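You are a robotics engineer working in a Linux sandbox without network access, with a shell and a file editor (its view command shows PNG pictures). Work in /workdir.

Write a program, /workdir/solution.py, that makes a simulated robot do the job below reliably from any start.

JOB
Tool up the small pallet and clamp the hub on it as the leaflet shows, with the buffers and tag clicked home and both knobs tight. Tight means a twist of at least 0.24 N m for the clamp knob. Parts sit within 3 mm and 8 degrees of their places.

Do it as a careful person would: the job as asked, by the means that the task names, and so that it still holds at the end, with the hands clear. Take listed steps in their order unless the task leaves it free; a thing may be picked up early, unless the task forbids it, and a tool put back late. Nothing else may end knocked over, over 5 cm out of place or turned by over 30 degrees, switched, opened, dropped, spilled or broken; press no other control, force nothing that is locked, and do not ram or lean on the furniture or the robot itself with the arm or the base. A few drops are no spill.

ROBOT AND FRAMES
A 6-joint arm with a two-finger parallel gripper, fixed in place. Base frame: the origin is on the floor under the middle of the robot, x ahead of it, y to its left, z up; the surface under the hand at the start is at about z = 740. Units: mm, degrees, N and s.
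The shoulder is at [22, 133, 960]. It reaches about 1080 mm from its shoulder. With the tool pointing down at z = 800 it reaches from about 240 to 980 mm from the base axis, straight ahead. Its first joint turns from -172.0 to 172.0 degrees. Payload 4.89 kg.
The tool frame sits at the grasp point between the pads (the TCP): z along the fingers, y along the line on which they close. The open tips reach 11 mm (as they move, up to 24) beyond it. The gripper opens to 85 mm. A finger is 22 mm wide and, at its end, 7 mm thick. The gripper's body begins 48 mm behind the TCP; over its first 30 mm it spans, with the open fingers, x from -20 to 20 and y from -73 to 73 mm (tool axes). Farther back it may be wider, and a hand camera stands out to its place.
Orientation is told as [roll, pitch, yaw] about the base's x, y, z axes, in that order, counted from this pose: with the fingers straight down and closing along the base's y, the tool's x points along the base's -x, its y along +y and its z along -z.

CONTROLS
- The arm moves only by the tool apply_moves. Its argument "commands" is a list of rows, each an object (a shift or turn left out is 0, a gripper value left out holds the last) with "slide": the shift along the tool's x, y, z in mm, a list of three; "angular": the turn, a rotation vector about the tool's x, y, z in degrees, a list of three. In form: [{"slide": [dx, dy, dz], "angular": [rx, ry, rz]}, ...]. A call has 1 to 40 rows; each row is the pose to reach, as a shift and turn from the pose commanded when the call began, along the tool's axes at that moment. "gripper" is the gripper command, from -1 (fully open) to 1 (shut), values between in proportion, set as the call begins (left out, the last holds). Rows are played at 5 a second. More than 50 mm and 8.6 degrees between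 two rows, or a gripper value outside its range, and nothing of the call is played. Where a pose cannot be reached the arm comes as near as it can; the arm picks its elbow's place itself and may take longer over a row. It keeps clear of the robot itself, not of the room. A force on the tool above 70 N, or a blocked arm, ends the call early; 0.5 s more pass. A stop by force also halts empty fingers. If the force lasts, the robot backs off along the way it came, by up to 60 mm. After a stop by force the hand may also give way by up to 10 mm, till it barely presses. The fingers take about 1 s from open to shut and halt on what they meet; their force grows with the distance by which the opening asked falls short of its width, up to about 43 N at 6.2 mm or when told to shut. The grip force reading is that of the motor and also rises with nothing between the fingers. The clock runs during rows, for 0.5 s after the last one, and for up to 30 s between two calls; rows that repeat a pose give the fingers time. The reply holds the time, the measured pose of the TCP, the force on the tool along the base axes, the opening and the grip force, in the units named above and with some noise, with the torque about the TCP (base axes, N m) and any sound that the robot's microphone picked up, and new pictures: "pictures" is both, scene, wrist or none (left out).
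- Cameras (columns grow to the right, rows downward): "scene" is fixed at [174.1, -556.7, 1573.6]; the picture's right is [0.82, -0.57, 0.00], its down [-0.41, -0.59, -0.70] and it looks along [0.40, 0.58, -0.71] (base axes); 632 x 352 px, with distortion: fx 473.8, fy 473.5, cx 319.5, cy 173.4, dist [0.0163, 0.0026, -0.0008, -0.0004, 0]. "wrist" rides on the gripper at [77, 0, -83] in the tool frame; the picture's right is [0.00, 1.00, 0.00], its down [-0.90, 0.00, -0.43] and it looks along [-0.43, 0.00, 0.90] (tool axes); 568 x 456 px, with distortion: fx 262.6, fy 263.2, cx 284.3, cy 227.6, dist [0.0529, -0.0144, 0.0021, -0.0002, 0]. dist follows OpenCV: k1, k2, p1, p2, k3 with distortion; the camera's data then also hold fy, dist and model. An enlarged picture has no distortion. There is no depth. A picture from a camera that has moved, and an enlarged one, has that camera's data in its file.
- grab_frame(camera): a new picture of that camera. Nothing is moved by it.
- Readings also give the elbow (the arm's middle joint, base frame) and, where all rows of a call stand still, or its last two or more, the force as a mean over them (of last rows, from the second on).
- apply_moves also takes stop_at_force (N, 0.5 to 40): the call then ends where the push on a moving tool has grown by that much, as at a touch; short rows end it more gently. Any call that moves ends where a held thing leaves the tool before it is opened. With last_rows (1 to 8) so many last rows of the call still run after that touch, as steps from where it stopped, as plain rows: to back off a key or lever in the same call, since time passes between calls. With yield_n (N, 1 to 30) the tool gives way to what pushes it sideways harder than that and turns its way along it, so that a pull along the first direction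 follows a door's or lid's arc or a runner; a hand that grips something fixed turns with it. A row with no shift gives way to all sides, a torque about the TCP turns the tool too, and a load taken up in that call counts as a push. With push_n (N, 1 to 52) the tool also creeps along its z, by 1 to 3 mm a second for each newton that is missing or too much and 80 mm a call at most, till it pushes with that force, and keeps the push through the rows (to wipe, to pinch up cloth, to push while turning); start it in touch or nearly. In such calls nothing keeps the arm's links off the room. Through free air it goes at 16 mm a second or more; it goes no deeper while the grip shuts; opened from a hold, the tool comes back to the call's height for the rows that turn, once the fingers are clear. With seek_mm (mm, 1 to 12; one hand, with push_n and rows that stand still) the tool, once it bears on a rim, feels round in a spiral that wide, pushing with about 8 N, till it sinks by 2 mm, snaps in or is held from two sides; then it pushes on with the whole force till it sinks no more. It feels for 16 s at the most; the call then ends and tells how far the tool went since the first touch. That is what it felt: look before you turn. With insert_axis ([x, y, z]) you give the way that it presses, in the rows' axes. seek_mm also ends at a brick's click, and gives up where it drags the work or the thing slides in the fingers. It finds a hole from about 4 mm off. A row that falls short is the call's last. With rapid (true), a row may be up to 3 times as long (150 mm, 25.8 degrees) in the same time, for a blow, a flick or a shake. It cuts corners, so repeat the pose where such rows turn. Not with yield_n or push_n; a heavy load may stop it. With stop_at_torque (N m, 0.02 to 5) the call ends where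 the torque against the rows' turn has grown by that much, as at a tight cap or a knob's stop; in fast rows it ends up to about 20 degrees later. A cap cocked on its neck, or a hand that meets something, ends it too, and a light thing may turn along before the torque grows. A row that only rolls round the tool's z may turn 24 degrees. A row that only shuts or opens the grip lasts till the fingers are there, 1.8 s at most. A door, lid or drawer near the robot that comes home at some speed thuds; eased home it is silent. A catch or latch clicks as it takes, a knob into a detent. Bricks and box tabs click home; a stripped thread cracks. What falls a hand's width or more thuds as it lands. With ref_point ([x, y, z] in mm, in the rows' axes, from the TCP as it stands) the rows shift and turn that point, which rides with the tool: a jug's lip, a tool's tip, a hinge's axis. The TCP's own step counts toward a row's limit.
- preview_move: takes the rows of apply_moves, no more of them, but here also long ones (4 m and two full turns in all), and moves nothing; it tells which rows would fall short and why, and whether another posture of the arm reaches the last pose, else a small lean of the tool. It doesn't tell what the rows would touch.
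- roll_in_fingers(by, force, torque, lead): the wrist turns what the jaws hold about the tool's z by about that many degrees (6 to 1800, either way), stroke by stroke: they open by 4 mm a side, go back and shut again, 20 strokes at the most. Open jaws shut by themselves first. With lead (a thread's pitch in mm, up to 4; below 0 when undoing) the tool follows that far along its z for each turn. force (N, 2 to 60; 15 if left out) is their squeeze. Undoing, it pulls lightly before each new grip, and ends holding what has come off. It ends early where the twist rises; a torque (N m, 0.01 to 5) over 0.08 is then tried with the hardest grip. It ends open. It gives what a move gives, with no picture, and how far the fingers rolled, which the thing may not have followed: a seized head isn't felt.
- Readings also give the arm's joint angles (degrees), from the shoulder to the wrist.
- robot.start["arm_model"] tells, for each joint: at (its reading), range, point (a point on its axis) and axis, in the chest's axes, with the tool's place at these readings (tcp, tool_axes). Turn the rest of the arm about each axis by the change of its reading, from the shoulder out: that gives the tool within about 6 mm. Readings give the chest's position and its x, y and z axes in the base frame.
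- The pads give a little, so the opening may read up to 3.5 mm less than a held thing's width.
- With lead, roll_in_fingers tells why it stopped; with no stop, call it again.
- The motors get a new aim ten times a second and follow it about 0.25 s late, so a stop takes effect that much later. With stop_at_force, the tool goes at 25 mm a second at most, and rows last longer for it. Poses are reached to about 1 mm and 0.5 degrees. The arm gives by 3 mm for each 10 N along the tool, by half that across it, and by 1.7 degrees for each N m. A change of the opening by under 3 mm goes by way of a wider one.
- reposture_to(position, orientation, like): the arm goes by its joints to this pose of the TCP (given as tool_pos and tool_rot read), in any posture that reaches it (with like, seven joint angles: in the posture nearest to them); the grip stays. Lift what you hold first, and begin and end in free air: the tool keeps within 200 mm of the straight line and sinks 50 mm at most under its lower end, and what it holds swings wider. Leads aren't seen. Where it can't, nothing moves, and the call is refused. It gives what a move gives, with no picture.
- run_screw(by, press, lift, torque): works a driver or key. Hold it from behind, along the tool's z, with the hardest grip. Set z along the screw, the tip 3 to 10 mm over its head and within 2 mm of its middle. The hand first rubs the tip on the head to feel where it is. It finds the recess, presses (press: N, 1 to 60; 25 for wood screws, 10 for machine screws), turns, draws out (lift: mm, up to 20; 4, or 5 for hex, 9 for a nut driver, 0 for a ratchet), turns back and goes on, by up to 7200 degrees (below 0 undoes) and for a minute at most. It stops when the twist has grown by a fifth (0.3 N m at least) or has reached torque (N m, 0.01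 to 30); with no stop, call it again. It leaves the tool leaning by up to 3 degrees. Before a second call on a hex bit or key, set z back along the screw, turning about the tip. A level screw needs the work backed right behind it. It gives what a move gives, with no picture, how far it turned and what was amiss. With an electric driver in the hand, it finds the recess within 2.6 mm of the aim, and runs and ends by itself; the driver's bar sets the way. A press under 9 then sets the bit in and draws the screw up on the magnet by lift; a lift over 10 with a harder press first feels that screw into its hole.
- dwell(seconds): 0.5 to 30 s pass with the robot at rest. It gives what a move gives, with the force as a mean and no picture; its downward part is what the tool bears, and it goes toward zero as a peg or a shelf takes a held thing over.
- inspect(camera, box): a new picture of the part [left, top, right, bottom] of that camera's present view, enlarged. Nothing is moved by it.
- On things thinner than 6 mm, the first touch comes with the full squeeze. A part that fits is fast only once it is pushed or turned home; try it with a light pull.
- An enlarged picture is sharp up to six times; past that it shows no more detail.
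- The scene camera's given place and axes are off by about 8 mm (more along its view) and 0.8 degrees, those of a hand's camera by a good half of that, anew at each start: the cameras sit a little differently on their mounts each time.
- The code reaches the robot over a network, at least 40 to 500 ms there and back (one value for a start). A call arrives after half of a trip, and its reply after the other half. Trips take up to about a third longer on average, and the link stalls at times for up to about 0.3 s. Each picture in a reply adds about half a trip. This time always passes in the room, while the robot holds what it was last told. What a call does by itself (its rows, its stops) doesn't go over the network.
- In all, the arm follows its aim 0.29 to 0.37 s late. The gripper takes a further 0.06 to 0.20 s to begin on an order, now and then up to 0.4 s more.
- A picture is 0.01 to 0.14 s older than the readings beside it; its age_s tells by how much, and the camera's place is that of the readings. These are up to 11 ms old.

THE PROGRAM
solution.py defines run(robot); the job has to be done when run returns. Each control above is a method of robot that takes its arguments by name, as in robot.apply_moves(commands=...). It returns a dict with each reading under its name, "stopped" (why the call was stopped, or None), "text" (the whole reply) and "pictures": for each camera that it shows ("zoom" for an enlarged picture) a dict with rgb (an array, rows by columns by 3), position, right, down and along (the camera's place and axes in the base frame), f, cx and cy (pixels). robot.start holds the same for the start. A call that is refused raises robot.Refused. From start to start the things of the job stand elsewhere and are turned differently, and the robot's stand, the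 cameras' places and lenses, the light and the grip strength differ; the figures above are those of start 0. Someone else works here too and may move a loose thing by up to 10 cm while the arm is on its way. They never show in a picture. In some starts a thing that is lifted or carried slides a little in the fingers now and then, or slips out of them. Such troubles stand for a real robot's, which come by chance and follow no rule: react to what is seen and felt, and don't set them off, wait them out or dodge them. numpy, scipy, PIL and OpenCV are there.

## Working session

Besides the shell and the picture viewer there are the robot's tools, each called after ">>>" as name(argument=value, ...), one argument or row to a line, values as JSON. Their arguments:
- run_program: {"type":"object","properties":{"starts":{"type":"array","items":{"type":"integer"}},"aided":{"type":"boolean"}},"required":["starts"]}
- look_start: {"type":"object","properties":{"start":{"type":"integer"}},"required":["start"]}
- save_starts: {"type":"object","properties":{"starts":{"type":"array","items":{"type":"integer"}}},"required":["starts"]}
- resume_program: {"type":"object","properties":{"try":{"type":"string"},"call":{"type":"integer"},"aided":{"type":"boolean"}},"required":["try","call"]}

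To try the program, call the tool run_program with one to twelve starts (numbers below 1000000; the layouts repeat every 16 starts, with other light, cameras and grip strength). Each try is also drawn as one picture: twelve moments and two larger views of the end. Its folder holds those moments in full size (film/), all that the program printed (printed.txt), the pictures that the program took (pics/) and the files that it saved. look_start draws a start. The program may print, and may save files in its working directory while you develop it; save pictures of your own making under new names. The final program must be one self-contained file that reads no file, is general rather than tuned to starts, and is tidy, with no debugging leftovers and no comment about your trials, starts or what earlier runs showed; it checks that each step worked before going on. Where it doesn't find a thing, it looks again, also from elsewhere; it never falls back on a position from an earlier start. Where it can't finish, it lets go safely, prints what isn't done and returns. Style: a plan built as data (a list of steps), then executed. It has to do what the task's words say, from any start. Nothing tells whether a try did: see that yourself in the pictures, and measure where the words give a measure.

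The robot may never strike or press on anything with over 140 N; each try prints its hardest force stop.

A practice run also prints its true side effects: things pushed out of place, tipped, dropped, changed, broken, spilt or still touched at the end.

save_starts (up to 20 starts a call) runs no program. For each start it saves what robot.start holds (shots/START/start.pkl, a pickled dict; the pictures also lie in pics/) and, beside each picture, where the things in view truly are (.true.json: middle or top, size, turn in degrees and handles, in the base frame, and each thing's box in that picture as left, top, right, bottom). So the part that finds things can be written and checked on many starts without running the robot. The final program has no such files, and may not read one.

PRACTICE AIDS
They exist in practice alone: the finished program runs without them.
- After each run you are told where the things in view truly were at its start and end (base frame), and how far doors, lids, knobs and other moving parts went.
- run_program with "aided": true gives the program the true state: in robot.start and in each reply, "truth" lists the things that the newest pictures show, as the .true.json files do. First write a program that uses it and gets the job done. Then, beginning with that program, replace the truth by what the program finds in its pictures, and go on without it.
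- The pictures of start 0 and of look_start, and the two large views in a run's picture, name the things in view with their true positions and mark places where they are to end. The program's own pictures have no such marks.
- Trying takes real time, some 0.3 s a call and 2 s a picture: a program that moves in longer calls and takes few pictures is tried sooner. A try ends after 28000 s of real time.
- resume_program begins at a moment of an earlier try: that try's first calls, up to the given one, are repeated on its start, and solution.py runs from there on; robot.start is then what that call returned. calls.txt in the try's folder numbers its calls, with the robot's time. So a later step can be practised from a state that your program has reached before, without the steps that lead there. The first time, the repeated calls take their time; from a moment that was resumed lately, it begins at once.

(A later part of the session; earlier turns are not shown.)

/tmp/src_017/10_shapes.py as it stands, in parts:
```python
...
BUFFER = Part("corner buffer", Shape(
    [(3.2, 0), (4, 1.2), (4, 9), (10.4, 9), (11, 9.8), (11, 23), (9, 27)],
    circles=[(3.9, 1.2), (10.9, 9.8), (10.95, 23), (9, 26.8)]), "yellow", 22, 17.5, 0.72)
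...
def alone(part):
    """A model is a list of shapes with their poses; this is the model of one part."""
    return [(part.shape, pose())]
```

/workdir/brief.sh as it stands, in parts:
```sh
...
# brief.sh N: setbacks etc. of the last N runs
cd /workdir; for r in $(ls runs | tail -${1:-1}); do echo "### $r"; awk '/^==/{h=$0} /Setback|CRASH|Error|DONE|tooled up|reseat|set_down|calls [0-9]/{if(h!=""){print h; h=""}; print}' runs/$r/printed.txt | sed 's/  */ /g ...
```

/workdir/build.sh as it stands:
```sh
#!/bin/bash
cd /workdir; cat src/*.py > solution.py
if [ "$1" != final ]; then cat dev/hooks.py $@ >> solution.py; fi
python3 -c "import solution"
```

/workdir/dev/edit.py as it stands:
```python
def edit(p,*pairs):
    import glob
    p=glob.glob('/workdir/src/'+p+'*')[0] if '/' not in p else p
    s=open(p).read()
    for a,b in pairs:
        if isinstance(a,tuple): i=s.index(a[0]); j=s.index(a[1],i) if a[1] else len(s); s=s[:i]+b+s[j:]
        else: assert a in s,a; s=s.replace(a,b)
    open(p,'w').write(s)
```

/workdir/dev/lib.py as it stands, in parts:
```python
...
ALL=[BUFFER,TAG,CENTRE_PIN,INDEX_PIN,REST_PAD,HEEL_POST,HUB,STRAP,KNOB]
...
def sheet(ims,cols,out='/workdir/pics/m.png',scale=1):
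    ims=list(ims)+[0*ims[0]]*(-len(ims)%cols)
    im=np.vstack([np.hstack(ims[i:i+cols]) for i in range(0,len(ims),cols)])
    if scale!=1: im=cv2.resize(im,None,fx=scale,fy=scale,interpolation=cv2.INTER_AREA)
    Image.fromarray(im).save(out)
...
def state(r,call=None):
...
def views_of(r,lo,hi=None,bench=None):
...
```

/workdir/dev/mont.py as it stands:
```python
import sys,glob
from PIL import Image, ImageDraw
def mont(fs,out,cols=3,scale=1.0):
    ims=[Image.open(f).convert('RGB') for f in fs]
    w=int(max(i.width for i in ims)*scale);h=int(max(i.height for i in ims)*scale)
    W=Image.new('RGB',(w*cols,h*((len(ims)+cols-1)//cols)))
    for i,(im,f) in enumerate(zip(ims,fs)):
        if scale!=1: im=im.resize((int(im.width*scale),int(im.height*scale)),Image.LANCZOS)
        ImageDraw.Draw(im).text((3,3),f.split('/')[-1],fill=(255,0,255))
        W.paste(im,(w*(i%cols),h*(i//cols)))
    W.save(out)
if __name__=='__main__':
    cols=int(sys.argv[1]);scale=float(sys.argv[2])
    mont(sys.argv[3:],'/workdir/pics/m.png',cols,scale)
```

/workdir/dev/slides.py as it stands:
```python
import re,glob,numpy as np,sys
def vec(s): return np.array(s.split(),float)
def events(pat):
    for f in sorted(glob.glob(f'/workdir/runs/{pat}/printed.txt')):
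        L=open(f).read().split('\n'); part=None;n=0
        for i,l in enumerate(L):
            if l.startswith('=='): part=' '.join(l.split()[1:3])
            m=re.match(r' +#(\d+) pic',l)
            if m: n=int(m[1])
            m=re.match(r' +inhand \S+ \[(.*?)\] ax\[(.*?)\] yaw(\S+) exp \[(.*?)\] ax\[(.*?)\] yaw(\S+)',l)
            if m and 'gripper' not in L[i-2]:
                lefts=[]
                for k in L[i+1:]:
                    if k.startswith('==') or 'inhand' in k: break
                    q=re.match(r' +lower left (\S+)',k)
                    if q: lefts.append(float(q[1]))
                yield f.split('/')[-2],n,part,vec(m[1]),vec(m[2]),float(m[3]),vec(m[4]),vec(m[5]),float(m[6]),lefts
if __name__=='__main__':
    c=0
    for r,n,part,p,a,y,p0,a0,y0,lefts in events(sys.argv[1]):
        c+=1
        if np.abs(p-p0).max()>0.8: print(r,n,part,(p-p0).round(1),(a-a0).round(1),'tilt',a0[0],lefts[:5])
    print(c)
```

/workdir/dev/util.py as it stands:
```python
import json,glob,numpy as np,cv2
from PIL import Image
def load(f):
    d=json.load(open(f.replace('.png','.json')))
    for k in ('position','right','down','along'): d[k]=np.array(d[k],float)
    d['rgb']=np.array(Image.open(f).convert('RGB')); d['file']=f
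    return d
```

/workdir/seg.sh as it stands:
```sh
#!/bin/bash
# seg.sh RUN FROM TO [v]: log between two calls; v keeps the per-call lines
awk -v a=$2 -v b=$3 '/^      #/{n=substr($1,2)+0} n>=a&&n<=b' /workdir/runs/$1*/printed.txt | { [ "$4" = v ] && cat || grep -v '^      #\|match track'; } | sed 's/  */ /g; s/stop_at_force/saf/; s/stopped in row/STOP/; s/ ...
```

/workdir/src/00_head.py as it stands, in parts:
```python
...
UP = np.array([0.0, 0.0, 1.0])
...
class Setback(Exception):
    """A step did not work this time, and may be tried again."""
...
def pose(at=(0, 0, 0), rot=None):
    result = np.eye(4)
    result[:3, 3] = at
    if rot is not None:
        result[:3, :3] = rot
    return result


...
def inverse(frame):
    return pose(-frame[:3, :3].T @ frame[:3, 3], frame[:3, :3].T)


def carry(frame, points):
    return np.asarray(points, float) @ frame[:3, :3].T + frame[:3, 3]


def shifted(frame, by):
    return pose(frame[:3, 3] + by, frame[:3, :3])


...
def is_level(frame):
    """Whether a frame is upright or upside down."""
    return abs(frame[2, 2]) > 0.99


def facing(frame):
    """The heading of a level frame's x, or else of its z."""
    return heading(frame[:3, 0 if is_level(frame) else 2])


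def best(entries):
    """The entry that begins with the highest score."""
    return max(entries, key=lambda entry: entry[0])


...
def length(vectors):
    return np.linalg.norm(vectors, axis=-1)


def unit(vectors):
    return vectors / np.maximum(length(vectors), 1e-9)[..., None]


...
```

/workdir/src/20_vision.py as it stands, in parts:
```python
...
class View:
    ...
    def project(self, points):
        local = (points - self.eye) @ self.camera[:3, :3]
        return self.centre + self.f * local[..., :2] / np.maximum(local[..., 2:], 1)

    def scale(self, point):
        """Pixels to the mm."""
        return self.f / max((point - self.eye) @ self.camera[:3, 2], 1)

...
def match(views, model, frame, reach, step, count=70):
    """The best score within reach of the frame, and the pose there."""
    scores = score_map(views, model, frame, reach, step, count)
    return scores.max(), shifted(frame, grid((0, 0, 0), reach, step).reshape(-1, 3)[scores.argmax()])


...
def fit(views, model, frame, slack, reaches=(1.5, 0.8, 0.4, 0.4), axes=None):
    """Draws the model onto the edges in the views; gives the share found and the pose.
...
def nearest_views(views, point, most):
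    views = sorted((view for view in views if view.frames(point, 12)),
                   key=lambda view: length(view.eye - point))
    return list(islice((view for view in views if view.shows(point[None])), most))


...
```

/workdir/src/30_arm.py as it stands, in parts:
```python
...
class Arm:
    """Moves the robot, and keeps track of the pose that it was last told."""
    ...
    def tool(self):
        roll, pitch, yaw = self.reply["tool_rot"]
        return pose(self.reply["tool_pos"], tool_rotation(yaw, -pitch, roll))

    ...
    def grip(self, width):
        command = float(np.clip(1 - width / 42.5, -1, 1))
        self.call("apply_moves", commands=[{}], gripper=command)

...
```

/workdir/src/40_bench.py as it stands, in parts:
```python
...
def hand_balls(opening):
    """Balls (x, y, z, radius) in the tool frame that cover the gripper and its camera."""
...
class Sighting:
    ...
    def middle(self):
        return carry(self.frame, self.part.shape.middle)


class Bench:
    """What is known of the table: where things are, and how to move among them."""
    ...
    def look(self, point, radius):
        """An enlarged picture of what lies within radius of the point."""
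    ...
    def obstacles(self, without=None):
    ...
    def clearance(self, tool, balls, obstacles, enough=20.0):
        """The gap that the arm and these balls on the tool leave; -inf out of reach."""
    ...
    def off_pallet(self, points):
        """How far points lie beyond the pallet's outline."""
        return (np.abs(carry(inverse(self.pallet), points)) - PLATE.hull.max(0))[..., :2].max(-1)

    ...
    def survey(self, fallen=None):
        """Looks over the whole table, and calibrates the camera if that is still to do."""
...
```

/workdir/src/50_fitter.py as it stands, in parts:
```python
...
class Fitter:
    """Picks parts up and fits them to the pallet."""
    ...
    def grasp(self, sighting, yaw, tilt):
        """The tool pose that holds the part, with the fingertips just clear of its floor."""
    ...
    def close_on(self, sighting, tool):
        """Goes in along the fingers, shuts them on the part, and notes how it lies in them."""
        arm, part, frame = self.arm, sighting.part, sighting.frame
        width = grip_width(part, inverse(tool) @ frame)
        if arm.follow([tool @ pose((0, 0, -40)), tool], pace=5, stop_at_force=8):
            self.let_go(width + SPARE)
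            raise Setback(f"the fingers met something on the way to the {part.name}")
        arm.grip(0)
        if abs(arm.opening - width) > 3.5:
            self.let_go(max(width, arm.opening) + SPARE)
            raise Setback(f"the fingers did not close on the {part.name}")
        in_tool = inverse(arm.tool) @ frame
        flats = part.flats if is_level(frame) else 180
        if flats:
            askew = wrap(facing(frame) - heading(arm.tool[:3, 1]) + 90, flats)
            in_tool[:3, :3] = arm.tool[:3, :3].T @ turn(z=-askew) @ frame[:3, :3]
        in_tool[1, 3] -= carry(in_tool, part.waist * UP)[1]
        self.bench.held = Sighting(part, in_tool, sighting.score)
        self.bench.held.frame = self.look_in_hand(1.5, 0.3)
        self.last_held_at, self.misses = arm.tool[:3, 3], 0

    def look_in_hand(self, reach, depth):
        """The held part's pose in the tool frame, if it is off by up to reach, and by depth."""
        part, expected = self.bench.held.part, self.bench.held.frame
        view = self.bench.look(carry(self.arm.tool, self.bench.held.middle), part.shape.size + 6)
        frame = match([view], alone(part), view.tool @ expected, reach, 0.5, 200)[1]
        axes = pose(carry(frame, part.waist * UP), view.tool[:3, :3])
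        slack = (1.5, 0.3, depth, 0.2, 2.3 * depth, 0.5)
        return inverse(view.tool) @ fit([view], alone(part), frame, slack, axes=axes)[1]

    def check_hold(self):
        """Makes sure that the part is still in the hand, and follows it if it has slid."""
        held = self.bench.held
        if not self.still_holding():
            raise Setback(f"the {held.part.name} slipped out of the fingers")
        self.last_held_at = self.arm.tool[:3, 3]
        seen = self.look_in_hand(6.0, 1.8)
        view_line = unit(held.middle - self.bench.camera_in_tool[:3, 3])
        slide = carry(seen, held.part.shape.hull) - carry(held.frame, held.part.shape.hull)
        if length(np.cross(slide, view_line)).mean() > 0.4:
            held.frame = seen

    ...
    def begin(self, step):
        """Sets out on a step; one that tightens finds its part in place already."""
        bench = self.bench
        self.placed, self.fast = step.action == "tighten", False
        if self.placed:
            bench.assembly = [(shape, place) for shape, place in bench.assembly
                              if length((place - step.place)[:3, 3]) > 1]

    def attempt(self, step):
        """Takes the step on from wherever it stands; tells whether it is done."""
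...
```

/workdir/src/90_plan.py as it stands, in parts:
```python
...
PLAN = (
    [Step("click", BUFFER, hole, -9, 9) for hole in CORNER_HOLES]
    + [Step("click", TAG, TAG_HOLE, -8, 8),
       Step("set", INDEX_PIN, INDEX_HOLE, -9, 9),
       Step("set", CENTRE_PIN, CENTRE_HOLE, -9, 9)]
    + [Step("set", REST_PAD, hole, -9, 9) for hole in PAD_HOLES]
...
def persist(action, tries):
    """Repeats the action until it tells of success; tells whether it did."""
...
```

```bash
cd /workdir && cat > dev/t_slide.py <<'EOF'
exec(open('/workdir/dev/lib.py').read())
from slides import events
def mk(p,a,y):
    z=np.r_[np.radians(a),0]; z[2]=-np.sqrt(max(1-z@z,0))
    x=np.array([np.cos(np.radians(y)),np.sin(np.radians(y)),0]); x[2]=-(x@z)/z[2]; x=unit(x)
    return pose(p,np.c_[x,np.cross(z,x),z])
for r,n,name,p,a,y,p0,a0,y0,lefts in events(sys.argv[1]):
    part=[q for q in ALL if q.name==name][0]
    if abs(a0[0])>35: continue
    vl=unit(p0-[77,0,-83]-[0,0,part.shape.middle[2]])
    if length(np.cross(p-p0,vl))<0.55: continue
    b=state(r,n).bench; v=views_of(r,n,n,b)[0]; E=mk(p0,a0,y0); S=v.tool@E
    ver=best(match([v],alone(part),shifted(S,-d*UP),0,0.5,200) for d in np.arange(-3,8,0.4))
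    lev=match([v],alone(part),S,6,0.5,200)
    out=[]
    for sc,fr in (ver,lev):
        axes=pose(carry(fr,part.waist*UP),v.tool[:3,:3])
        sh,g=fit([v],alone(part),fr,(1.5,0.3,1.8,0.2,4,0.5),axes=axes)
        s2=match([v],alone(part),g,0,0.5,200)[0]
        G=inverse(v.tool)@g
        out.append(f"{sc:.2f} {((inverse(v.tool)@fr)-E)[:3,3].round(1)} -> {s2:.2f} {sh:.2f} {(G-E)[:3,3].round(1)} {np.degrees(G[0,2]-E[0,2]):.1f}")
    print(r[:3],r[9:],n,name[:8],' || '.join(out),lefts[:2])
EOF
python3 dev/t_slide.py '01[5-9]*' | sed 's/  */ /g'
```

```text
015 1 314 heel pos 0.53 [-0. 0. -0.2] -> 0.50 0.76 [-0.1 0.2 -0.8] 1.1 || 0.53 [-0. 0. -0.] -> 0.50 0.76 [-0.1 0.2 -0.8] 1.1 [-0.4]
015 1 406 strap cl 0.72 [ 0. -0. 3.8] -> 0.74 0.84 [-0.1 0. 3.8] 1.3 || 0.52 [ 2.5 0.1 -0. ] -> 0.74 0.85 [0.2 0. 3.5] 1.0 [-0.46]
015 4 270 corner b 0.31 [0. 0. 1.8] -> 0.33 0.47 [-0.4 0.2 2.5] -0.1 || 0.29 [ 0.9 0.3 -0. ] -> 0.29 0.46 [0.5 0.4 0.5] 0.6 [10.96, 10.86]
015 6 265 centre p 0.33 [ 0. -0. 2.6] -> 0.39 0.53 [ 0.2 -0.1 4.1] -1.7 || 0.32 [ 2. -0.7 -0. ] -> 0.36 0.46 [ 1.7 -0.6 0.9] -0.0 [18.2, 18.2]
015 6 309 centre p 0.30 [-0. 0. -1.] -> 0.29 0.52 [-1.2 0.1 0.2] 0.8 || 0.35 [-1.1 0.1 0. ] -> 0.34 0.55 [-2.5 0.2 1.9] 0.3 [15.55, 15.45]
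015 6 331 centre p 0.36 [-0. 0. -0.6] -> 0.39 0.53 [ 0.9 0.3 -0.6] -1.8 || 0.38 [-0.8 0.5 0. ] -> 0.41 0.55 [-1.1 0.5 1.2] -1.3 [13.15, 13.25]
015 6 353 centre p 0.37 [-0. 0. -0.2] -> 0.48 0.63 [-3. 0.1 1.2] 2.3 || 0.40 [-0.7 -0.3 0. ] -> 0.51 0.64 [-3.1 0.1 1.6] 2.0 [2.41, 10.21]
016 12 314 heel pos 0.53 [-0. -0. 2.2] -> 0.52 0.75 [ 0.1 -0. 1.5] 0.6 || 0.48 [ 1.5 -0.3 0. ] -> 0.52 0.75 [ 0.5 -0.1 0.8] 0.9 [0.68]
016 12 464 clamp kn 0.66 [-0. 0. 2.2] -> 0.66 0.88 [-0.4 0.1 2.4] -0.2 || 0.57 [1.5 0. 0. ] -> 0.66 0.87 [-0.2 0. 2.1] -0.3 [6.53]
016 3 154 corner b 0.20 [-0. 0. 1.8] -> 0.22 0.46 [-0.7 0.1 1.6] 1.1 || 0.19 [1.4 0.2 0. ] -> 0.20 0.44 [0.9 0.2 0.2] 0.5 [8.82, 8.92]
016 3 176 corner b 0.17 [ 0. -0. -0.2] -> 0.18 0.42 [-0.2 0. 0.5] -0.3 || 0.22 [-1.9 -0.7 -0. ] -> 0.25 0.45 [-2.9 -0.6 1.3] 0.5 [7.43, 7.63]
016 7 330 rest pad 0.62 [-3.5 0. 5.6] -> 0.61 0.73 [-3.9 0. 5.3] 0.8 || 0.55 [ 0. -0. -0.] -> 0.55 0.78 [-1. -0. -0.2] 2.0 []
017 11 689 flanged 0.29 [ 0. -0. 0.6] -> 0.48 0.41 [2. 0. 0.4] -6.5 || 0.28 [ 0.4 0.2 -0. ] -> 0.50 0.43 [2.2 0.1 0.3] -6.9 [6.08, 5.58]
017 11 726 flanged 0.28 [-0.3 0. -3. ] -> 0.29 0.25 [-0.6 0.1 -3.5] 0.9 || 0.25 [ 0.5 0.2 -0. ] -> 0.27 0.26 [-0.2 0.1 1.3] -0.6 []
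017 11 821 strap cl 0.75 [ 0. -0. 4.2] -> 0.76 0.83 [0.1 0. 3.7] 0.4 || 0.54 [ 3.5 0.5 -0. ] -> 0.65 0.56 [2. 0.4 1.6] -0.8 [23.98, 12.98]
017 11 925 strap cl 0.74 [-0. 0. 2.6] -> 0.75 0.85 [ 0.3 -0.1 2.3] -1.1 || 0.60 [1.5 0. 0. ] -> 0.60 0.60 [ 0.1 -0. 1.1] 1.3 [11.99, 11.99]
017 4 366 rest pad 0.59 [-0. 0. 3.] -> 0.60 0.76 [-1. 0. 3.9] 1.0 || 0.49 [ 2.7 -0.1 0. ] -> 0.51 0.70 [ 1.6 -0.2 1.7] -0.9 [11.07, 9.07]
017 8 382 strap cl 0.73 [-0. -0. 3.] -> 0.74 0.85 [ 0.2 -0. 2.4] -1.0 || 0.55 [1.5 0. 0. ] -> 0.74 0.85 [ 0.4 -0. 2.2] -1.2 [10.57, 10.67]
017 8 595 clamp kn 0.66 [-0. -0. 2.6] -> 0.68 0.85 [-0.2 -0. 3. ] -0.4 || 0.52 [2. 0. 0.] -> 0.68 0.83 [ 0.1 -0. 2.7] -0.5 [6.1]
017 9 371 flanged 0.25 [-1.1 0. 2.8] -> 0.54 0.62 [ 1. -0.1 0.6] -0.1 || 0.54 [ 1.4 -0. 0.6] -> 0.54 0.62 [ 1. -0.1 0.6] -0.0 []Traceback (most recent call last):
  File "/workdir/dev/t_slide.py", line 8, in <module>
    part=[q for q in ALL if q.name==name][0]
         ~~~~~~~~~~~~~~~~~~~~~~~~~~~~~~~~^^^
IndexError: list index out of range
```

```bash
cd /workdir && python3 - <<'EOF'
exec(open('/workdir/dev/edit.py').read())
edit('50',
('self.look_in_hand(1.5, 0.3)','self.look_in_hand(0)'),
('self.look_in_hand(6.0, 1.8)','self.look_in_hand(8)'),
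(('    def look_in_hand(self, reach, depth):','    def check_hold'),'''    def look_in_hand(self, slide):
        """The held part's pose in the tool frame, if it has slid down by that much at the most."""
        held, model = self.bench.held, alone(self.bench.held.part)
        view = self.bench.look(carry(self.arm.tool, held.middle), held.part.shape.size + 6)
        frame = view.tool @ held.frame
        drop = max(np.arange(-slide, 2 * slide + 1) / 2, key=lambda drop: match(
            [view], model, shifted(frame, -drop * UP), 0, 0.5, 200)[0] - 0.012 * abs(drop))
        frame = match([view], model, shifted(frame, -drop * UP), 1.5, 0.5, 200)[1]
        axes = pose(carry(frame, held.part.waist * UP), view.tool[:3, :3])
        slack = (1.5, 0.3, 0.8, 0.2, 3, 0.5) if slide else (1.5, 0.3, 0.3, 0.2, 0.7, 0.5)
        return inverse(view.tool) @ fit([view], model, frame, slack, axes=axes)[1]

'''))
EOF
cat > dev/t_slide.py <<'EOF'
exec(open('/workdir/dev/lib.py').read())
from slides import events
def mk(p,a,y):
    z=np.r_[np.radians(a),0]; z[2]=-np.sqrt(max(1-z@z,0))
    x=np.array([np.cos(np.radians(y)),np.sin(np.radians(y)),0]); x[2]=-(x@z)/z[2]; x=unit(x)
    return pose(p,np.c_[x,np.cross(z,x),z])
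c=0
for r,n,name,p,a,y,p0,a0,y0,lefts in events(sys.argv[1]):
    part=[q for q in ALL if q.name==name][0]
    if abs(a0[0])>35: continue
    f=state(r,n); b=f.bench; v=views_of(r,n,n,b)[0]; E=mk(p0,a0,y0)
    b.held=Sighting(part,E.copy(),1); b.look=lambda *a:v; f.still_holding=lambda:True
    f.check_hold(); G=b.held.frame; c+=1
    if np.abs(G-E).max()>0: print(r[:3],r[9:],n,name[:8],(G-E)[:3,3].round(1),round(np.degrees(G[0,2]-E[0,2]),1),'score %.2f -> %.2f'%tuple(match([v],alone(part),v.tool@X,0,0.5,200)[0] for X in (E,G)),'old',(p-p0).round(1),'tilt',a0[0],lefts[:2])
print(c)
EOF
python3 dev/t_slide.py '01[679]*' | sed 's/  */ /g'
```

```text
016 12 229 rest pad [-0.4 0. 1.4] 0.4 score 0.41 -> 0.60 old [-0.4 -0. 1.3] tilt 0.0 [-0.82]
016 12 314 heel pos [0. 0. 1.7] 0.5 score 0.20 -> 0.52 old [ 0.5 -0.1 0.8] tilt 0.0 [0.68]
016 12 464 clamp kn [-0.2 0. 2.1] -0.3 score 0.30 -> 0.66 old [-0.2 0. 2.1] tilt 0.1 [6.53]
016 3 154 corner b [-2.1 -0.5 1.8] 0.7 score 0.17 -> 0.23 old [0.9 0.2 0.2] tilt 0.1 [8.82, 8.92]
016 3 176 corner b [-2.9 -0.6 0.5] 2.8 score 0.18 -> 0.22 old [-2.9 -0.6 1.3] tilt 0.5 [7.43, 7.63]
017 11 689 flanged [1.2 0. 0.3] -3.9 score 0.28 -> 0.36 old [2. 0.1 0.4] tilt 0.2 [6.08, 5.58]
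017 11 726 flanged [-0.5 0.1 -4.2] 0.0 score 0.24 -> 0.31 old [-0.2 0.1 1.3] tilt -6.4 []
017 11 821 strap cl [0. 0. 3.7] 0.4 score 0.26 -> 0.76 old [2.1 0.4 1.5] tilt -0.2 [23.98, 12.98]
017 11 858 strap cl [-1.7 -0.3 1.9] 0.5 score 0.65 -> 0.76 old [-2. -0.3 2.3] tilt -1.0 []
017 11 925 strap cl [ 0.3 -0.1 2.3] -1.0 score 0.48 -> 0.75 old [ 0. -0. 1.1] tilt 0.0 [11.99, 11.99]
017 4 366 rest pad [-0.7 0. 3.6] 1.0 score 0.32 -> 0.60 old [ 1.6 -0.2 1.7] tilt 0.2 [11.07, 9.07]
017 4 413 heel pos [-0.1 -0.1 0.6] 0.6 score 0.38 -> 0.53 old [ 0.2 -0.1 0. ] tilt 0.1 [0.41]
017 8 382 strap cl [ 0.2 -0. 2.5] -1.0 score 0.40 -> 0.74 old [ 0.4 -0. 2.2] tilt 0.0 [10.57, 10.67]
017 8 595 clamp kn [-0.1 -0. 2.9] -0.4 score 0.14 -> 0.68 old [ 0.1 -0. 2.8] tilt 0.3 [6.1]
017 9 371 flanged [ 1. -0.1 0.7] -0.0 score 0.18 -> 0.54 old [ 1. -0.1 0.6] tilt 21.5 []
019 4 289 heel pos [-0.2 -0.1 2.2] 0.7 score 0.20 -> 0.54 old [ 0.5 -0.1 1.3] tilt -0.1 [1.32]
019 4 333 flanged [ 0.4 -0. 7. ] -0.1 score 0.11 -> 0.69 old [ 3.5 -2.8 0.9] tilt -2.9 [26.44]
019 4 341 flanged [-0.2 0.4 0.6] -0.8 score 0.23 -> 0.25 old [-3.4 2.6 2.8] tilt -2.3 [3.37, 2.67]
019 4 355 flanged [-0.6 0.1 3. ] 0.1 score 0.31 -> 0.68 old [ 2.5 -0.6 0.4] tilt -0.9 []
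019 6 68 corner b [-0.1 0. 3.1] -0.3 score 0.13 -> 0.59 old [ 0.4 -0.1 2. ] tilt -0.1 [8.13, -0.57]
019 6 204 centre p [-0.4 -0.1 -0.7] 0.4 score 0.51 -> 0.62 old [-1. -0.1 0.3] tilt 30.2 []
019 6 337 heel pos [-0.2 -0.1 1.5] 0.6 score 0.29 -> 0.52 old [ 0.3 -0.1 0.6] tilt -0.4 [-0.08]
294
```

```bash
cd /workdir && python3 - <<'EOF'
exec(open('/workdir/dev/edit.py').read())
edit('50',('self.look_in_hand(8)','self.look_in_hand(12)'),('np.arange(-slide, 2 * slide + 1) / 2','np.arange(-slide / 4, slide + 0.1, 0.5)'))
EOF
cat > dev/x_drop.py <<'EOF'
# dev only: lets parts go on the way, to practise recovery
_D={'rng':None,'done':set(),'f':None,'step':None}
_att=Fitter.attempt
def _attempt(s,step):
    _D['f'],_D['step']=s,step
    if _D['rng'] is None: _D['rng']=np.random.default_rng(int(abs(s.bench.mount[0])*1e6))
    return _att(s,step)
Fitter.attempt=_attempt
_go0=Arm.go
def _go1(s,path,pace=36.0,**k):
    f=_D['f']
    if f and f.bench.held and _D['step'] not in _D['done']:
        _D['done'].add(_D['step'])
        if _D['rng'].random()<0.6:
            n=1+int(_D['rng'].random()*len(path))
            _go0(s,path[:n],pace,**k); print('  INJECT drop',_D['step'].part.name,s.tool[:3,3].round())
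            s.grip(s.opening+8); s.grip(0)
            raise Setback('INJECTED')
    return _go0(s,path,pace,**k)
Arm.go=_go1
def _run(robot):
    bench = Bench(robot, [step.part for step in PLAN if step.action != "tighten"])
    fitter = Fitter(bench); persist(lambda: bench.survey() or bench.loose, 3)
    for step in PLAN[:-2]:
        fitter.begin(step)
        if not persist(lambda: fitter.attempt(step), 9):
            print('NOT DONE',step.part.name); persist(fitter.withdraw,2); break
EOF
./build.sh dev/x_drop.py
```

```text
(no output)
```

>>> run_program(
  starts=[0,1,2,8,10],
)

```text
start 0: the program did not end by itself; ended at 83 s after 52 calls; force stops 0; side effects: none; picture: runs/020_start0/film.png
truly, at the start (base frame, mm): small pallet middle [660.0, 50.0, 773.0], turned -90.0 degrees; rest pad middle [542.0, 338.0, 752.0], turned -16.0 degrees; rest pad middle [726.0, 433.0, 752.0], turned -16.0 degrees; rest pad middle [651.0, 212.0, 752.0], turned 65.0 degrees; centre pin middle [462.0, 347.0, 763.0], turned 121.0 degrees; index pin middle [620.0, 480.0, 758.0], turned 41.0 degrees; heel post middle [740.0, -329.0, 762.0], turned 27.0 degrees; strap clamp middle [477.0, 156.0, 746.0], turned -38.0 degrees; heel post middle [705.0, -133.0, 762.0], turned 60.0 degrees; strap clamp middle [635.0, -116.0, 746.0], turned 7.0 degrees; flanged hub middle [781.0, 346.0, 756.0], turned -86.0 degrees; corner buffer middle [542.0, -95.0, 753.0], turned 65.0 degrees; corner buffer middle [815.0, -317.0, 753.0], turned -98.0 degrees; corner buffer middle [507.0, -180.0, 753.0], turned -40.0 degrees; corner buffer middle [814.0, -248.0, 753.0], turned -20.0 degrees; data tag middle [464.0, -74.0, 750.0], turned -127.0 degrees
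truly, at the end (base frame, mm): small pallet middle [660.0, 50.0, 773.0], turned -90.0 degrees; rest pad middle [542.0, 338.0, 752.0], turned -16.0 degrees; rest pad middle [726.0, 433.0, 752.0], turned -16.0 degrees; rest pad middle [651.0, 212.0, 752.0], turned 65.0 degrees; centre pin middle [462.0, 347.0, 763.0], turned 121.0 degrees; index pin middle [620.0, 480.0, 758.0], turned 41.0 degrees; heel post middle [740.0, -329.0, 762.0], turned 27.0 degrees; strap clamp middle [477.0, 156.0, 746.0], turned -38.0 degrees; heel post middle [705.0, -133.0, 762.0], turned 60.0 degrees; strap clamp middle [635.0, -116.0, 746.0], turned 7.0 degrees; flanged hub middle [781.0, 346.0, 756.0], turned -86.0 degrees; corner buffer middle [542.0, -95.0, 753.0], turned 65.0 degrees; corner buffer middle [815.0, -317.0, 753.0], turned -98.0 degrees; corner buffer middle [507.0, -180.0, 753.0], turned -40.0 degrees; corner buffer middle [814.0, -248.0, 753.0], turned -20.0 degrees; data tag middle [464.0, -74.0, 750.0], turned -127.0 degrees
     #7 pic4
      #8 t13.4 apply 14 {} [319.7, 354.0, 1054.9] [-0.4, 0.1, 53.6] F [0.3, 0.3, 0.1] Mz 0.0 o 85.1  
      #9 pic5
      #10 pic6
      #11 t16.6 apply 11 {} [382.7, 552.2, 1055.5] [-0.1, 0.2, 59.4] F [0.2, 0.5, 0.6] Mz 0.0 o 85.1  
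      #12 pic7
      #13 pic8
      #14 t20.6 apply 15 {} [626.6, 295.6, 1055.7] [-0.2, 0.1, 27.7] F [0.3, 0.2, 0.3] Mz -0.02 o 85.1  
      #15 pic9
      #16 pic10
      #17 t24.6 apply 15 {} [697.9, -49.5, 1055.3] [0.0, -0.2, -4.6] F [0.2, -0.4, -0.1] Mz -0.03 o 85.1  
      #18 pic11
      #19 pic12
      #20 t28.6 apply 15 {} [574.5, -378.6, 1055.3] [0.1, 0.0, -36.4] F [0.2, -0.6, -0.4] Mz -0.01 o 85.1  
      #21 pic13
      #22 pic14
      #23 t31.5 apply 10 {} [711.1, -515.5, 1055.5] [0.1, -11.0, -38.4] F [-0.3, 0.6, 0.2] Mz 0.01 o 85.1  
      #24 pic15
      #25 pic16
      #26 t35.1 apply 13 {} [848.5, -262.1, 1054.9] [-0.3, -11.0, -18.3] F [0.4, -0.4, -0.5] Mz 0.0 o 85.1  
      #27 pic17
      #28 pic18
      #29 t38.7 apply 13 {} [889.9, 24.0, 1054.7] [-0.1, -10.8, 1.5] F [0.1, 0.2, -0.4] Mz 0.02 o 85.1  
      #30 pic19
      #31 pic20
      #32 t42.3 apply 13 {} [832.2, 305.2, 1056.1] [0.1, -11.2, 21.4] F [1.4, 0.2, -0.2] Mz 0.0 o 85.1  
      #33 pic21
      #34 pic22
      #35 t45.9 apply 13 {} [680.7, 551.3, 1054.8] [0.0, -10.9, 41.3] F [-0.1, 0.7, 0.4] Mz 0.01 o 85.1  
      #36 pic23
      #37 pic24
      #38 t49.5 apply 13 {} [455.4, 730.1, 1054.8] [0.2, -10.8, 61.5] F [-0.2, 0.1, -0.8] Mz 0.02 o 85.1  
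      #39 pic25
      #40 pic26
  find_pallet 0.87 [660.5  50.7 743.3] lean0.0 yaw-89.9
  leaflet 0.75 [828.3  36.  740. ] lean0.0 yaw-2.4
      #41 t63.5 apply 29 {} [708.2, -36.4, 930.0] [0.1, -0.2, 4.7] F [-0.7, 0.2, 0.1] Mz 0.01 o 85.1  
      #42 pic27
      #43 t66.4 apply 10 {} [693.3, 144.4, 928.2] [0.0, -0.2, 4.7] F [-0.7, 0.7, -0.3] Mz -0.02 o 85.1  
      #44 pic28
      #45 t70.9 apply 18 {} [662.6, 80.2, 948.6] [-0.2, -15.0, -94.9] F [-0.6, 0.0, -0.3] Mz 0.01 o 85.1  
      #46 pic29
      #47 t75.5 apply 19 {} [727.5, 55.5, 896.3] [0.0, 14.9, 4.8] F [-0.6, -0.5, -0.1] Mz 0.01 o 85.1  
      #48 pic30
      #49 t79.6 apply 16 {} [662.2, 71.5, 990.0] [0.0, -0.2, 84.7] F [-0.6, 0.1, -0.3] Mz -0.01 o 85.1  
      #50 pic31
      #51 t83.2 apply 14 {} [650.9, 55.0, 929.8] [0.0, -0.2, 154.7] F [0.1, 0.0, -0.3] Mz -0.02 o 85.1  
      #52 pic32
  calib [-3.02 -3.29  3.01 -0.08  0.2  -0.   -0.15] [659.2  49.3 739.9] lean0.0 yaw-89.9 0.2
  leaflet 0.81 [826.9  34.2 740. ] lean0.0 yaw-2.3

start 1: the program ran to its end; ended at 401 s after 216 calls; force stops 0; side effects: none; picture: runs/020_start1/film.png
truly, at the start (base frame, mm): small pallet middle [665.0, 149.0, 773.0], turned -87.0 degrees; rest pad middle [526.0, 219.0, 752.0], turned 92.0 degrees; rest pad middle [551.0, 527.0, 752.0], turned 24.0 degrees; rest pad middle [637.0, 306.0, 752.0], turned -122.0 degrees; centre pin middle [826.0, 536.0, 763.0], turned -83.0 degrees; index pin middle [663.0, 570.0, 758.0], turned 149.0 degrees; heel post middle [532.0, 88.0, 762.0], turned -58.0 degrees; strap clamp middle [422.0, 427.0, 746.0], turned -16.0 degrees; heel post middle [792.0, -243.0, 762.0], turned 93.0 degrees; strap clamp middle [465.0, -137.0, 746.0], turned -151.0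 degrees; flanged hub middle [766.0, 398.0, 756.0], turned -87.0 degrees; corner buffer middle [633.0, -323.0, 753.0], turned -101.0 degrees; corner buffer middle [505.0, 31.0, 753.0], turned 19.0 degrees; corner buffer middle [565.0, -221.0, 753.0], turned 87.0 degrees; corner buffer middle [812.0, -126.0, 753.0], turned -118.0 degrees; data tag middle [746.0, -31.0, 750.0], turned -22.0 degrees
truly, at the end (base frame, mm): small pallet middle [665.0, 149.0, 773.0], turned -87.0 degrees; rest pad middle [526.0, 219.0, 752.0], turned 92.0 degrees; rest pad middle [551.0, 527.0, 752.0], turned 24.0 degrees; rest pad middle [637.0, 306.0, 752.0], turned -122.0 degrees; centre pin middle [826.0, 536.0, 763.0], turned -83.0 degrees; index pin middle [663.0, 570.0, 758.0], turned 149.0 degrees; heel post middle [532.0, 88.0, 762.0], turned -58.0 degrees; strap clamp middle [422.0, 427.0, 746.0], turned -16.0 degrees; heel post middle [792.0, -243.0, 762.0], turned 93.0 degrees; strap clamp middle [465.0, -137.0, 746.0], turned -151.0 degrees; flanged hub middle [766.0, 398.0, 756.0], turned -87.0 degrees; corner buffer middle [717.0, -190.0, 754.0], turned -100.0 degrees; corner buffer middle [602.0, 40.0, 760.0], turned -87.0 degrees; corner buffer middle [592.0, 252.0, 760.0], turned -101.0 degrees; corner buffer middle [738.0, 47.0, 760.0], turned -115.0 degrees; data tag middle [746.0, -31.0, 750.0], turned -22.0 degrees
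                                                                                                                                                                                                                                                                                                                                                                                                                                                                                                                                                                                                                                                                                                                                                                                                                                                                                                                                                                                                                                                                                                                                                                                                                                                                                                                                                                                                                                                                                                                                                                                                                                                                                                                                                                                                                                                                                                                                                                                                                                                                                                                                                                                                                                                                                                                                                                                                                                                                                                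                                                                 calls 216 pics 89 cpu 130 real 433

start 2: the program ran to its end; ended at 1260 s after 610 calls; force stops 0; side effects: none; picture: runs/020_start2/film.png
truly, at the start (base frame, mm): small pallet middle [478.0, 186.0, 773.0], turned 171.0 degrees; rest pad middle [559.0, 358.0, 752.0], turned 102.0 degrees; rest pad middle [480.0, 327.0, 752.0], turned 134.0 degrees; rest pad middle [784.0, 300.0, 752.0], turned 11.0 degrees; centre pin middle [543.0, 614.0, 763.0], turned -44.0 degrees; index pin middle [648.0, 654.0, 758.0], turned -110.0 degrees; heel post middle [766.0, 206.0, 762.0], turned -16.0 degrees; strap clamp middle [503.0, 531.0, 746.0], turned -51.0 degrees; heel post middle [481.0, 16.0, 762.0], turned 174.0 degrees; strap clamp middle [683.0, 246.0, 746.0], turned 14.0 degrees; flanged hub middle [781.0, 536.0, 756.0], turned -91.0 degrees; corner buffer middle [763.0, 158.0, 753.0], turned 84.0 degrees; corner buffer middle [571.0, -52.0, 753.0], turned -81.0 degrees; corner buffer middle [600.0, -196.0, 753.0], turned 50.0 degrees; corner buffer middle [768.0, 60.0, 753.0], turned -3.0 degrees; data tag middle [704.0, 73.0, 750.0], turned -92.0 degrees
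truly, at the end (base frame, mm): small pallet middle [477.0, 186.0, 773.0], turned 171.0 degrees; rest pad middle [723.0, 121.0, 748.0], turned -90.0 degrees; rest pad middle [504.0, 337.0, 748.0], turned -170.0 degrees; rest pad middle [472.0, 151.0, 759.0], turned -58.0 degrees; centre pin middle [478.0, 186.0, 769.0], turned -13.0 degrees; index pin middle [482.0, 220.0, 764.0], turned 101.0 degrees; heel post middle [766.0, 206.0, 762.0], turned -16.0 degrees; strap clamp middle [503.0, 531.0, 746.0], turned -51.0 degrees; heel post middle [481.0, 16.0, 762.0], turned 174.0 degrees; strap clamp middle [683.0, 246.0, 746.0], turned 14.0 degrees; flanged hub middle [781.0, 536.0, 756.0], turned -91.0 degrees; corner buffer middle [383.0, 270.0, 760.0], turned -176.0 degrees; corner buffer middle [571.0, 102.0, 760.0], turned 157.0 degrees; corner buffer middle [362.0, 136.0, 760.0], turned 13.0 degrees; corner buffer middle [593.0, 236.0, 760.0], turned 18.0 degrees; data tag middle [543.0, 242.0, 759.0], turned -41.0 degrees
                                                                                                                                                                                                                                                                                                                                                                                                                                                                                                                                                                                                                                                                                                                                                                                                                                                                                                                                                                                                                                                                                                                                                                                                                                                                                                                                                                                                         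                                                                                                                                                                                                                                                                                                                                                                                                                                                                                                                                                                                                                                                                                                                                                                                                                                                                                                                                                                                                                                                                                                                                                      calls 610 pics 227 cpu 302 real 1003

start 8: the program ran to its end; ended at 1188 s after 546 calls; force stops 0; side effects: none; picture: runs/020_start8/film.png
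truly, at the start (base frame, mm): small pallet middle [661.0, 147.0, 773.0], turned 91.0 degrees; rest pad middle [571.0, 456.0, 752.0], turned 110.0 degrees; rest pad middle [802.0, 274.0, 752.0], turned -154.0 degrees; rest pad middle [741.0, 358.0, 752.0], turned 48.0 degrees; centre pin middle [749.0, 548.0, 763.0], turned -104.0 degrees; index pin middle [543.0, 297.0, 758.0], turned 87.0 degrees; heel post middle [842.0, -95.0, 762.0], turned -43.0 degrees; strap clamp middle [484.0, 242.0, 746.0], turned -6.0 degrees; heel post middle [490.0, -41.0, 762.0], turned 138.0 degrees; strap clamp middle [608.0, -19.0, 746.0], turned 1.0 degrees; flanged hub middle [789.0, 433.0, 756.0], turned -90.0 degrees; corner buffer middle [658.0, -275.0, 753.0], turned 111.0 degrees; corner buffer middle [529.0, 58.0, 753.0], turned -179.0 degrees; corner buffer middle [503.0, -85.0, 753.0], turned -4.0 degrees; corner buffer middle [728.0, -316.0, 753.0], turned 43.0 degrees; data tag middle [785.0, 38.0, 750.0], turned 43.0 degrees
truly, at the end (base frame, mm): small pallet middle [661.0, 147.0, 773.0], turned 91.0 degrees; rest pad middle [571.0, 456.0, 752.0], turned 110.0 degrees; rest pad middle [802.0, 274.0, 752.0], turned -154.0 degrees; rest pad middle [741.0, 358.0, 752.0], turned 48.0 degrees; centre pin middle [749.0, 548.0, 763.0], turned -104.0 degrees; index pin middle [543.0, 297.0, 758.0], turned 87.0 degrees; heel post middle [842.0, -95.0, 762.0], turned -43.0 degrees; strap clamp middle [484.0, 242.0, 746.0], turned -6.0 degrees; heel post middle [490.0, -41.0, 762.0], turned 138.0 degrees; strap clamp middle [608.0, -19.0, 746.0], turned 1.0 degrees; flanged hub middle [789.0, 433.0, 756.0], turned -90.0 degrees; corner buffer middle [591.0, 251.0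, 760.0], turned 34.0 degrees; corner buffer middle [651.0, 220.0, 767.0], turned 92.0 degrees; corner buffer middle [731.0, 42.0, 760.0], turned 7.0 degrees; corner buffer middle [727.0, 254.0, 760.0], turned 110.0 degrees; data tag middle [785.0, 38.0, 750.0], turned 43.0 degrees
                                                                                                                                                                                                                                                                                                                                                                                                                                                                                                                                                                                                                                                                                                                                                                                                                                                                                                                                                                                                                                                                                                                                                                                                                                                                                                                                                                                                                                                                                                                                                                                                                                                                                                                                                                                                                                                                                                                                                                                                                                                                                                                                                                                                     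                                                                                                                                                                                                                                                                                                                                                          calls 546 pics 293 cpu 683 real 1324

start 10: the program ran to its end; ended at 333 s after 173 calls; force stops 0; side effects: none; picture: runs/020_start10/film.png
truly, at the start (base frame, mm): small pallet middle [660.0, 200.0, 773.0], turned -90.0 degrees; rest pad middle [780.0, 354.0, 752.0], turned -83.0 degrees; rest pad middle [498.0, 659.0, 752.0], turned 106.0 degrees; rest pad middle [573.0, 449.0, 752.0], turned 144.0 degrees; centre pin middle [595.0, 363.0, 763.0], turned -15.0 degrees; index pin middle [573.0, 561.0, 758.0], turned 110.0 degrees; heel post middle [658.0, -211.0, 762.0], turned -60.0 degrees; strap clamp middle [487.0, 301.0, 746.0], turned -104.0 degrees; heel post middle [742.0, -210.0, 762.0], turned -156.0 degrees; strap clamp middle [637.0, 26.0, 746.0], turned -9.0 degrees; flanged hub middle [786.0, 506.0, 756.0], turned -86.0 degrees; corner buffer middle [788.0, -186.0, 753.0], turned -93.0 degrees; corner buffer middle [758.0, 19.0, 753.0], turned 108.0 degrees; corner buffer middle [562.0, -78.0, 753.0], turned -147.0 degrees; corner buffer middle [521.0, 106.0, 753.0], turned -117.0 degrees; data tag middle [468.0, 30.0, 750.0], turned -133.0 degrees
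truly, at the end (base frame, mm): small pallet middle [660.0, 200.0, 773.0], turned -90.0 degrees; rest pad middle [780.0, 354.0, 752.0], turned -83.0 degrees; rest pad middle [498.0, 659.0, 752.0], turned 106.0 degrees; rest pad middle [573.0, 449.0, 752.0], turned 144.0 degrees; centre pin middle [595.0, 363.0, 763.0], turned -15.0 degrees; index pin middle [573.0, 561.0, 758.0], turned 110.0 degrees; heel post middle [658.0, -211.0, 762.0], turned -60.0 degrees; strap clamp middle [487.0, 301.0, 746.0], turned -104.0 degrees; heel post middle [742.0, -210.0, 762.0], turned -156.0 degrees; strap clamp middle [637.0, 26.0, 746.0], turned -9.0 degrees; flanged hub middle [786.0, 506.0, 756.0], turned -86.0 degrees; corner buffer middle [778.0, -203.0, 751.0], turned -31.0 degrees; corner buffer middle [592.0, 94.0, 760.0], turned 8.0 degrees; corner buffer middle [582.0, 35.0, 751.0], turned -147.0 degrees; corner buffer middle [592.0, 306.0, 760.0], turned -18.0 degrees; data tag middle [468.0, 30.0, 750.0], turned -133.0 degrees
                                                                                                                                                                                                                                                                                                                                                                                                                                                                                                                                                                                                                                                                                                                                                                                                                                                                                                                                                                                                                                                                                                                                                                                                                                                                                                                                                                                                       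                                                                                                                                                                                                                                                                                                                                                                                                                                                                                                                                                                                                                                                                                                                                                                                                                                                                                                                                                                                                                                                                                                                                                          calls 173 pics 73 cpu 118 real 391
```

```bash
cd /workdir; ls runs/020_start0; tail -3 runs/020_start0/calls.txt; tail -c 300 runs/020_start0/printed.txt; dmesg 2>/dev/null | tail -5; cat /sys/fs/cgroup/memory.events /sys/fs/cgroup/memory.max /sys/fs/cgroup/memory.peak 2>/dev/null; free -m; df -h /workdir /tmp | cat; du -sh runs
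```

```text
calls.txt
film
film.png
pics
printed.txt
solution.py
50 79.7 s inspect
51 83.2 s apply_moves
52 83.3 s inspect
 Mz -0.01 o 85.1  
      #50 pic31
      #51 t83.2 apply 14 {} [650.9, 55.0, 929.8] [0.0, -0.2, 154.7] F [0.1, 0.0, -0.3] Mz -0.02 o 85.1  
      #52 pic32
  calib [-3.02 -3.29  3.01 -0.08  0.2  -0.   -0.15] [659.2  49.3 739.9] lean0.0 yaw-89.9 0.2
  leaflet 0.81 [826.9  34.2 740. ] lean0.0 yaw-2.3
               total        used        free      shared  buff/cache   available
Mem:            3984         331        3620          13         253        3653
Swap:              0           0           0
Filesystem      Size  Used Avail Use% Mounted on
/dev/vda        252G  3.0G   79G   4% /
/dev/vda        252G  3.0G   79G   4% /
1.6G	runs
```

```bash
cd /workdir && for r in 1 10; do echo "#### $r"; W=260 ./seg.sh 020_start$r/ 53 999 | grep -v 'pallet \[\|examine\|^ *$'; done
```

```text
#### 1
#### 10awk: fatal: cannot open file `/workdir/runs/020_start1/*/printed.txt' for reading: No such file or directory
awk: fatal: cannot open file `/workdir/runs/020_start10/*/printed.txt' for reading: No such file or directory
```

```bash
cd /workdir && for r in 2 8; do echo "#### $r"; W=200 ./seg.sh 020_start$r 53 999 | grep  '^==\|Setback\|INJECT \|set_down\|NOT\|locate.*lean[1-9]' | grep -v 'INJECTED' | sed 's/ t[0-9.]* cpu[0-9]*//; s/corner buffer/buf/; s/Setback: the//' | awk '/^==/{printf "\n%s",$0;next}{printf " |%s",$0}'; echo; done; cat dev/pics.py
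```

```text
#### 2
 | INJECT drop buf [ 606. -183. 851.]
== buf (-106, -68) call 66
== buf (106, -68) call 98 | INJECT drop buf [481. 187. 840.]
== buf (106, -68) call 111
== buf (106, 68) call 153 | match locate likeness 0.86 [ 600.3 -177.7 751.4] lean90.0 yaw46.9 | set_down [-14.78 0. 25.84] ax[52.8 -0.2] yaw89.8 | INJECT drop buf [620. 6. 850.]
== buf (106, 68) call 167 | match locate likeness 0.77 [569.4 44.6 751.8] lean90.0 yaw10.2 | set_down [-17.57 -0.16 17.04] ax[57.3 -0.2] yaw89.8
== buf (106, 68) call 193 | match locate likeness 0.95 [464.9 427.6 743.1] lean51.3 yaw130.2 | set_down [-15.01 -0.1 28.11] ax[44.6 -0.1] yaw90.1
== buf (106, 68) call 209
== buf (-106, 68) call 231 |Setback: no buf was in sight.
== buf (-106, 68) call 271 | match locate likeness 0.85 [325.3 34.7 751.8] lean90.0 yaw36.8 | set_down [-16.39 0.04 11.78] ax[53. -0.2] yaw89.7
== buf (-106, 68) call 287 | match locate likeness 0.96 [464.2 426.6 743.1] lean51.2 yaw131.5 | set_down [-14.07 -0.24 28.43] ax[44.8 -0.1] yaw89.8
== buf (-106, 68) call 303
== data tag (-56, -66) call 325
== index pin (0, -35) call 347 | INJECT drop index pin [594. 311. 874.]
== index pin (0, -35) call 360 | match locate likeness 1.04 [510.9 333.1 746.3] lean90.0 yaw-106.1 | set_down [-13.75 -0.13 29.56] ax[52.7 0.1] yaw90.1
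== index pin (0, -35) call 386
== centre pin (0, 0) call 408 | INJECT drop centre pin [559. 524. 818.]
== centre pin (0, 0) call 421
== rest pad (0, 36) call 453 | INJECT drop rest pad [556. 237. 864.]
== rest pad (0, 36) call 466
== rest pad (-31.18, -18) call 498 | INJECT drop rest pad [510. 300. 815.]
== rest pad (-31.18, -18) call 511 | match locate likeness 0.8 [453.1 46.8 748. ] lean90.0 yaw-13.3 | set_down [14.31 -0.29 27.64] ax[-53.1 -0.2] yaw-89.7
== rest pad (-31.18, -18) call 537 | match locate likeness 0.53 [709.7 120.3 743.3] lean65.1 yaw-90.8 | rest pad lies otherwise than it seemed.
== rest pad (-31.18, -18) call 543 | match locate likeness 0.84 [709.7 120.5 747.3] lean90.0 yaw-90.1 | set_down [14.04 -0.03 26.83] ax[-53.2 0.1] yaw-90.2
== rest pad (-31.18, -18) call 559 | match locate likeness 0.5 [714.1 122.3 744.3] lean65.1 yaw-97.5 | rest pad lies otherwise than it seemed.
== rest pad (-31.18, -18) call 565 | match locate likeness 0.81 [708.5 121. 747.5] lean90.0 yaw-90.0 | set_down [13.8 -0.35 28.43] ax[-53.2 -0.2] yaw-89.8
== rest pad (-31.18, -18) call 581 | match locate likeness 0.54 [708.5 120.2 743.4] lean65.1 yaw-90.5 | rest pad lies otherwise than it seemed.
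== rest pad (-31.18, -18) call 587 | match locate likeness 0.82 [708.8 119.9 747.5] lean90.0 yaw-90.6 | set_down [14.69 0.02 28.6 ] ax[-53.1 0.1] yaw-90.1
== rest pad (-31.18, -18) call 603 | match locate likeness 0.54 [710.9 120.2 743.7] lean65.0 yaw-89.2 | rest pad lies otherwise than it seemed. |NOT DONE rest pad
#### 8

== buf (106, -68) call 75 | INJECT drop buf [780. -29. 865.]
== buf (106, -68) call 88 |Setback: a move ended early (STOP 3: the held thing left the tool; the commanded pose is now the measured one).
== buf (106, -68) call 119
== buf (106, 68) call 151 | INJECT drop buf [588. 254. 862.]
== buf (106, 68) call 164 | buf was not where it had been seen.
== buf (106, 68) call 198 |Setback: no buf was in sight.
== buf (106, 68) call 238 | buf does not sit in its place.
== buf (106, 68) call 251 | match locate likeness 0.88 [840.1 326.9 752.4] lean90.0 yaw82.9 | set_down [-15.25 0.47 25.84] ax[52.7 -0.4] yaw89.6
== buf (106, 68) call 267
== buf (-106, 68) call 289 |Setback: no buf was in sight.
== buf (-106, 68) call 329 | buf does not sit in its place.
== buf (-106, 68) call 352 |Setback: no buf was in sight.
== buf (-106, 68) call 392 | match locate likeness 0.4 [ 628.2 -419.4 752.1] lean51.3 yaw66.9 | buf was not where it had been seen.
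== buf (-106, 68) call 406 | match locate likeness 0.31 [ 728.5 -447.2 770. ] lean90.0 yaw-17.6 | buf was not where it had been seen.
== buf (-106, 68) call 419 |Setback: no buf was in sight.
== buf (-106, 68) call 459 | buf does not sit in its place.
== buf (-106, 68) call 482 |Setback: no buf was in sight.
== buf (-106, 68) call 522 | buf does not sit in its place. |NOT DONE buf
import sys,glob,re,subprocess
# pics.py run cols scale call [call...]: montage of the pictures taken at those calls (a-b for ranges)
r=glob.glob(f'/workdir/runs/{sys.argv[1]}*')[0]
fs=sorted(glob.glob(r+'/pics/*zoom.png'),key=lambda f:int(f.split('/')[-1].split('_')[0]))
m={int(a):int(b) for a,b in re.findall(r'#(\d+) pic(\d+)',open(r+'/printed.txt').read())}
sel=[]
for a in sys.argv[4:]:
    lo,hi=(list(map(int,a.split('-')))*2)[:2] if '-' in a else (int(a),int(a))
    sel+=[(c,fs[m[c]-1]) for c in sorted(m) if lo<=c<=hi and m[c]<=len(fs)]
print(len(fs),[(c,f.split('/')[-1][:-9]) for c,f in sel])
subprocess.run(['python3','/workdir/dev/mont.py',sys.argv[2],sys.argv[3]]+[f for c,f in sel])
```

```bash
cd /workdir && sed -i "s#r=glob.glob(f'/workdir/runs/{sys.argv\[1\]}\*')\[0\]#r=sorted(glob.glob(f'/workdir/runs/{sys.argv[1]}*'))[0]#" dev/pics.py; cat > /tmp/t_v.py <<'EOF'
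exec(open('/workdir/dev/lib.py').read())
ims=[]
def crop(r,lo,hi,P,R=110):
    V=nearest_views(views_of(r,lo,hi),np.array(P,float),1); v=V[0]
    c=v.project(np.array(P,float)); h=R*v.scale(np.array(P,float))
    M=np.array([[200/h,0,200-c[0]*200/h],[0,200/h,200-c[1]*200/h]])
    ims.append(cv2.warpAffine(np.clip(v.rgb,0,255).astype(np.uint8),M,(400,400)))
crop('020_start1',157,170,(717,-190,753))
crop('020_start10',67,80,(582,35,751))
crop('020_start8',330,335,(651,220,767),60)
crop('020_start2',560,565,(709,121,748),40)
sheet(ims,4)
for r,c in (('020_start1',191),('020_start10',148)):
    f=state(r,c); b=f.bench; s=max((x for x in b.loose if x.part is BUFFER),key=lambda x:x.score)
    print(r,s.middle,'pallet gap',b.off_pallet(s.middle),'clutter',np.sort(length(b.clutter[:,:2]-s.middle[:2]))[:1],[(o.part.name,round(length(o.middle-s.middle))) for o in b.loose if 0<length(o.middle-s.middle)<130])
    ob=b.obstacles(without=s); balls=hand_balls(34)
    yaws=facing(s.frame)+np.arange(0,360,30 if is_level(s.frame) else 180)
    for y in yaws: print(round(y),[round(max(b.clearance(f.grasp(s,y,t),balls,ob,12),-99)) for t in range(-62,46,10)])
EOF
python3 /tmp/t_v.py
```

```text
Traceback (most recent call last):
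  File "/tmp/t_v.py", line 10, in <module>
    crop('020_start8',330,335,(651,220,767),60)
    ~~~~^^^^^^^^^^^^^^^^^^^^^^^^^^^^^^^^^^^^^^^
  File "/tmp/t_v.py", line 4, in crop
    V=nearest_views(views_of(r,lo,hi),np.array(P,float),1); v=V[0]
                                                              ~^^^
IndexError: list index out of range
```

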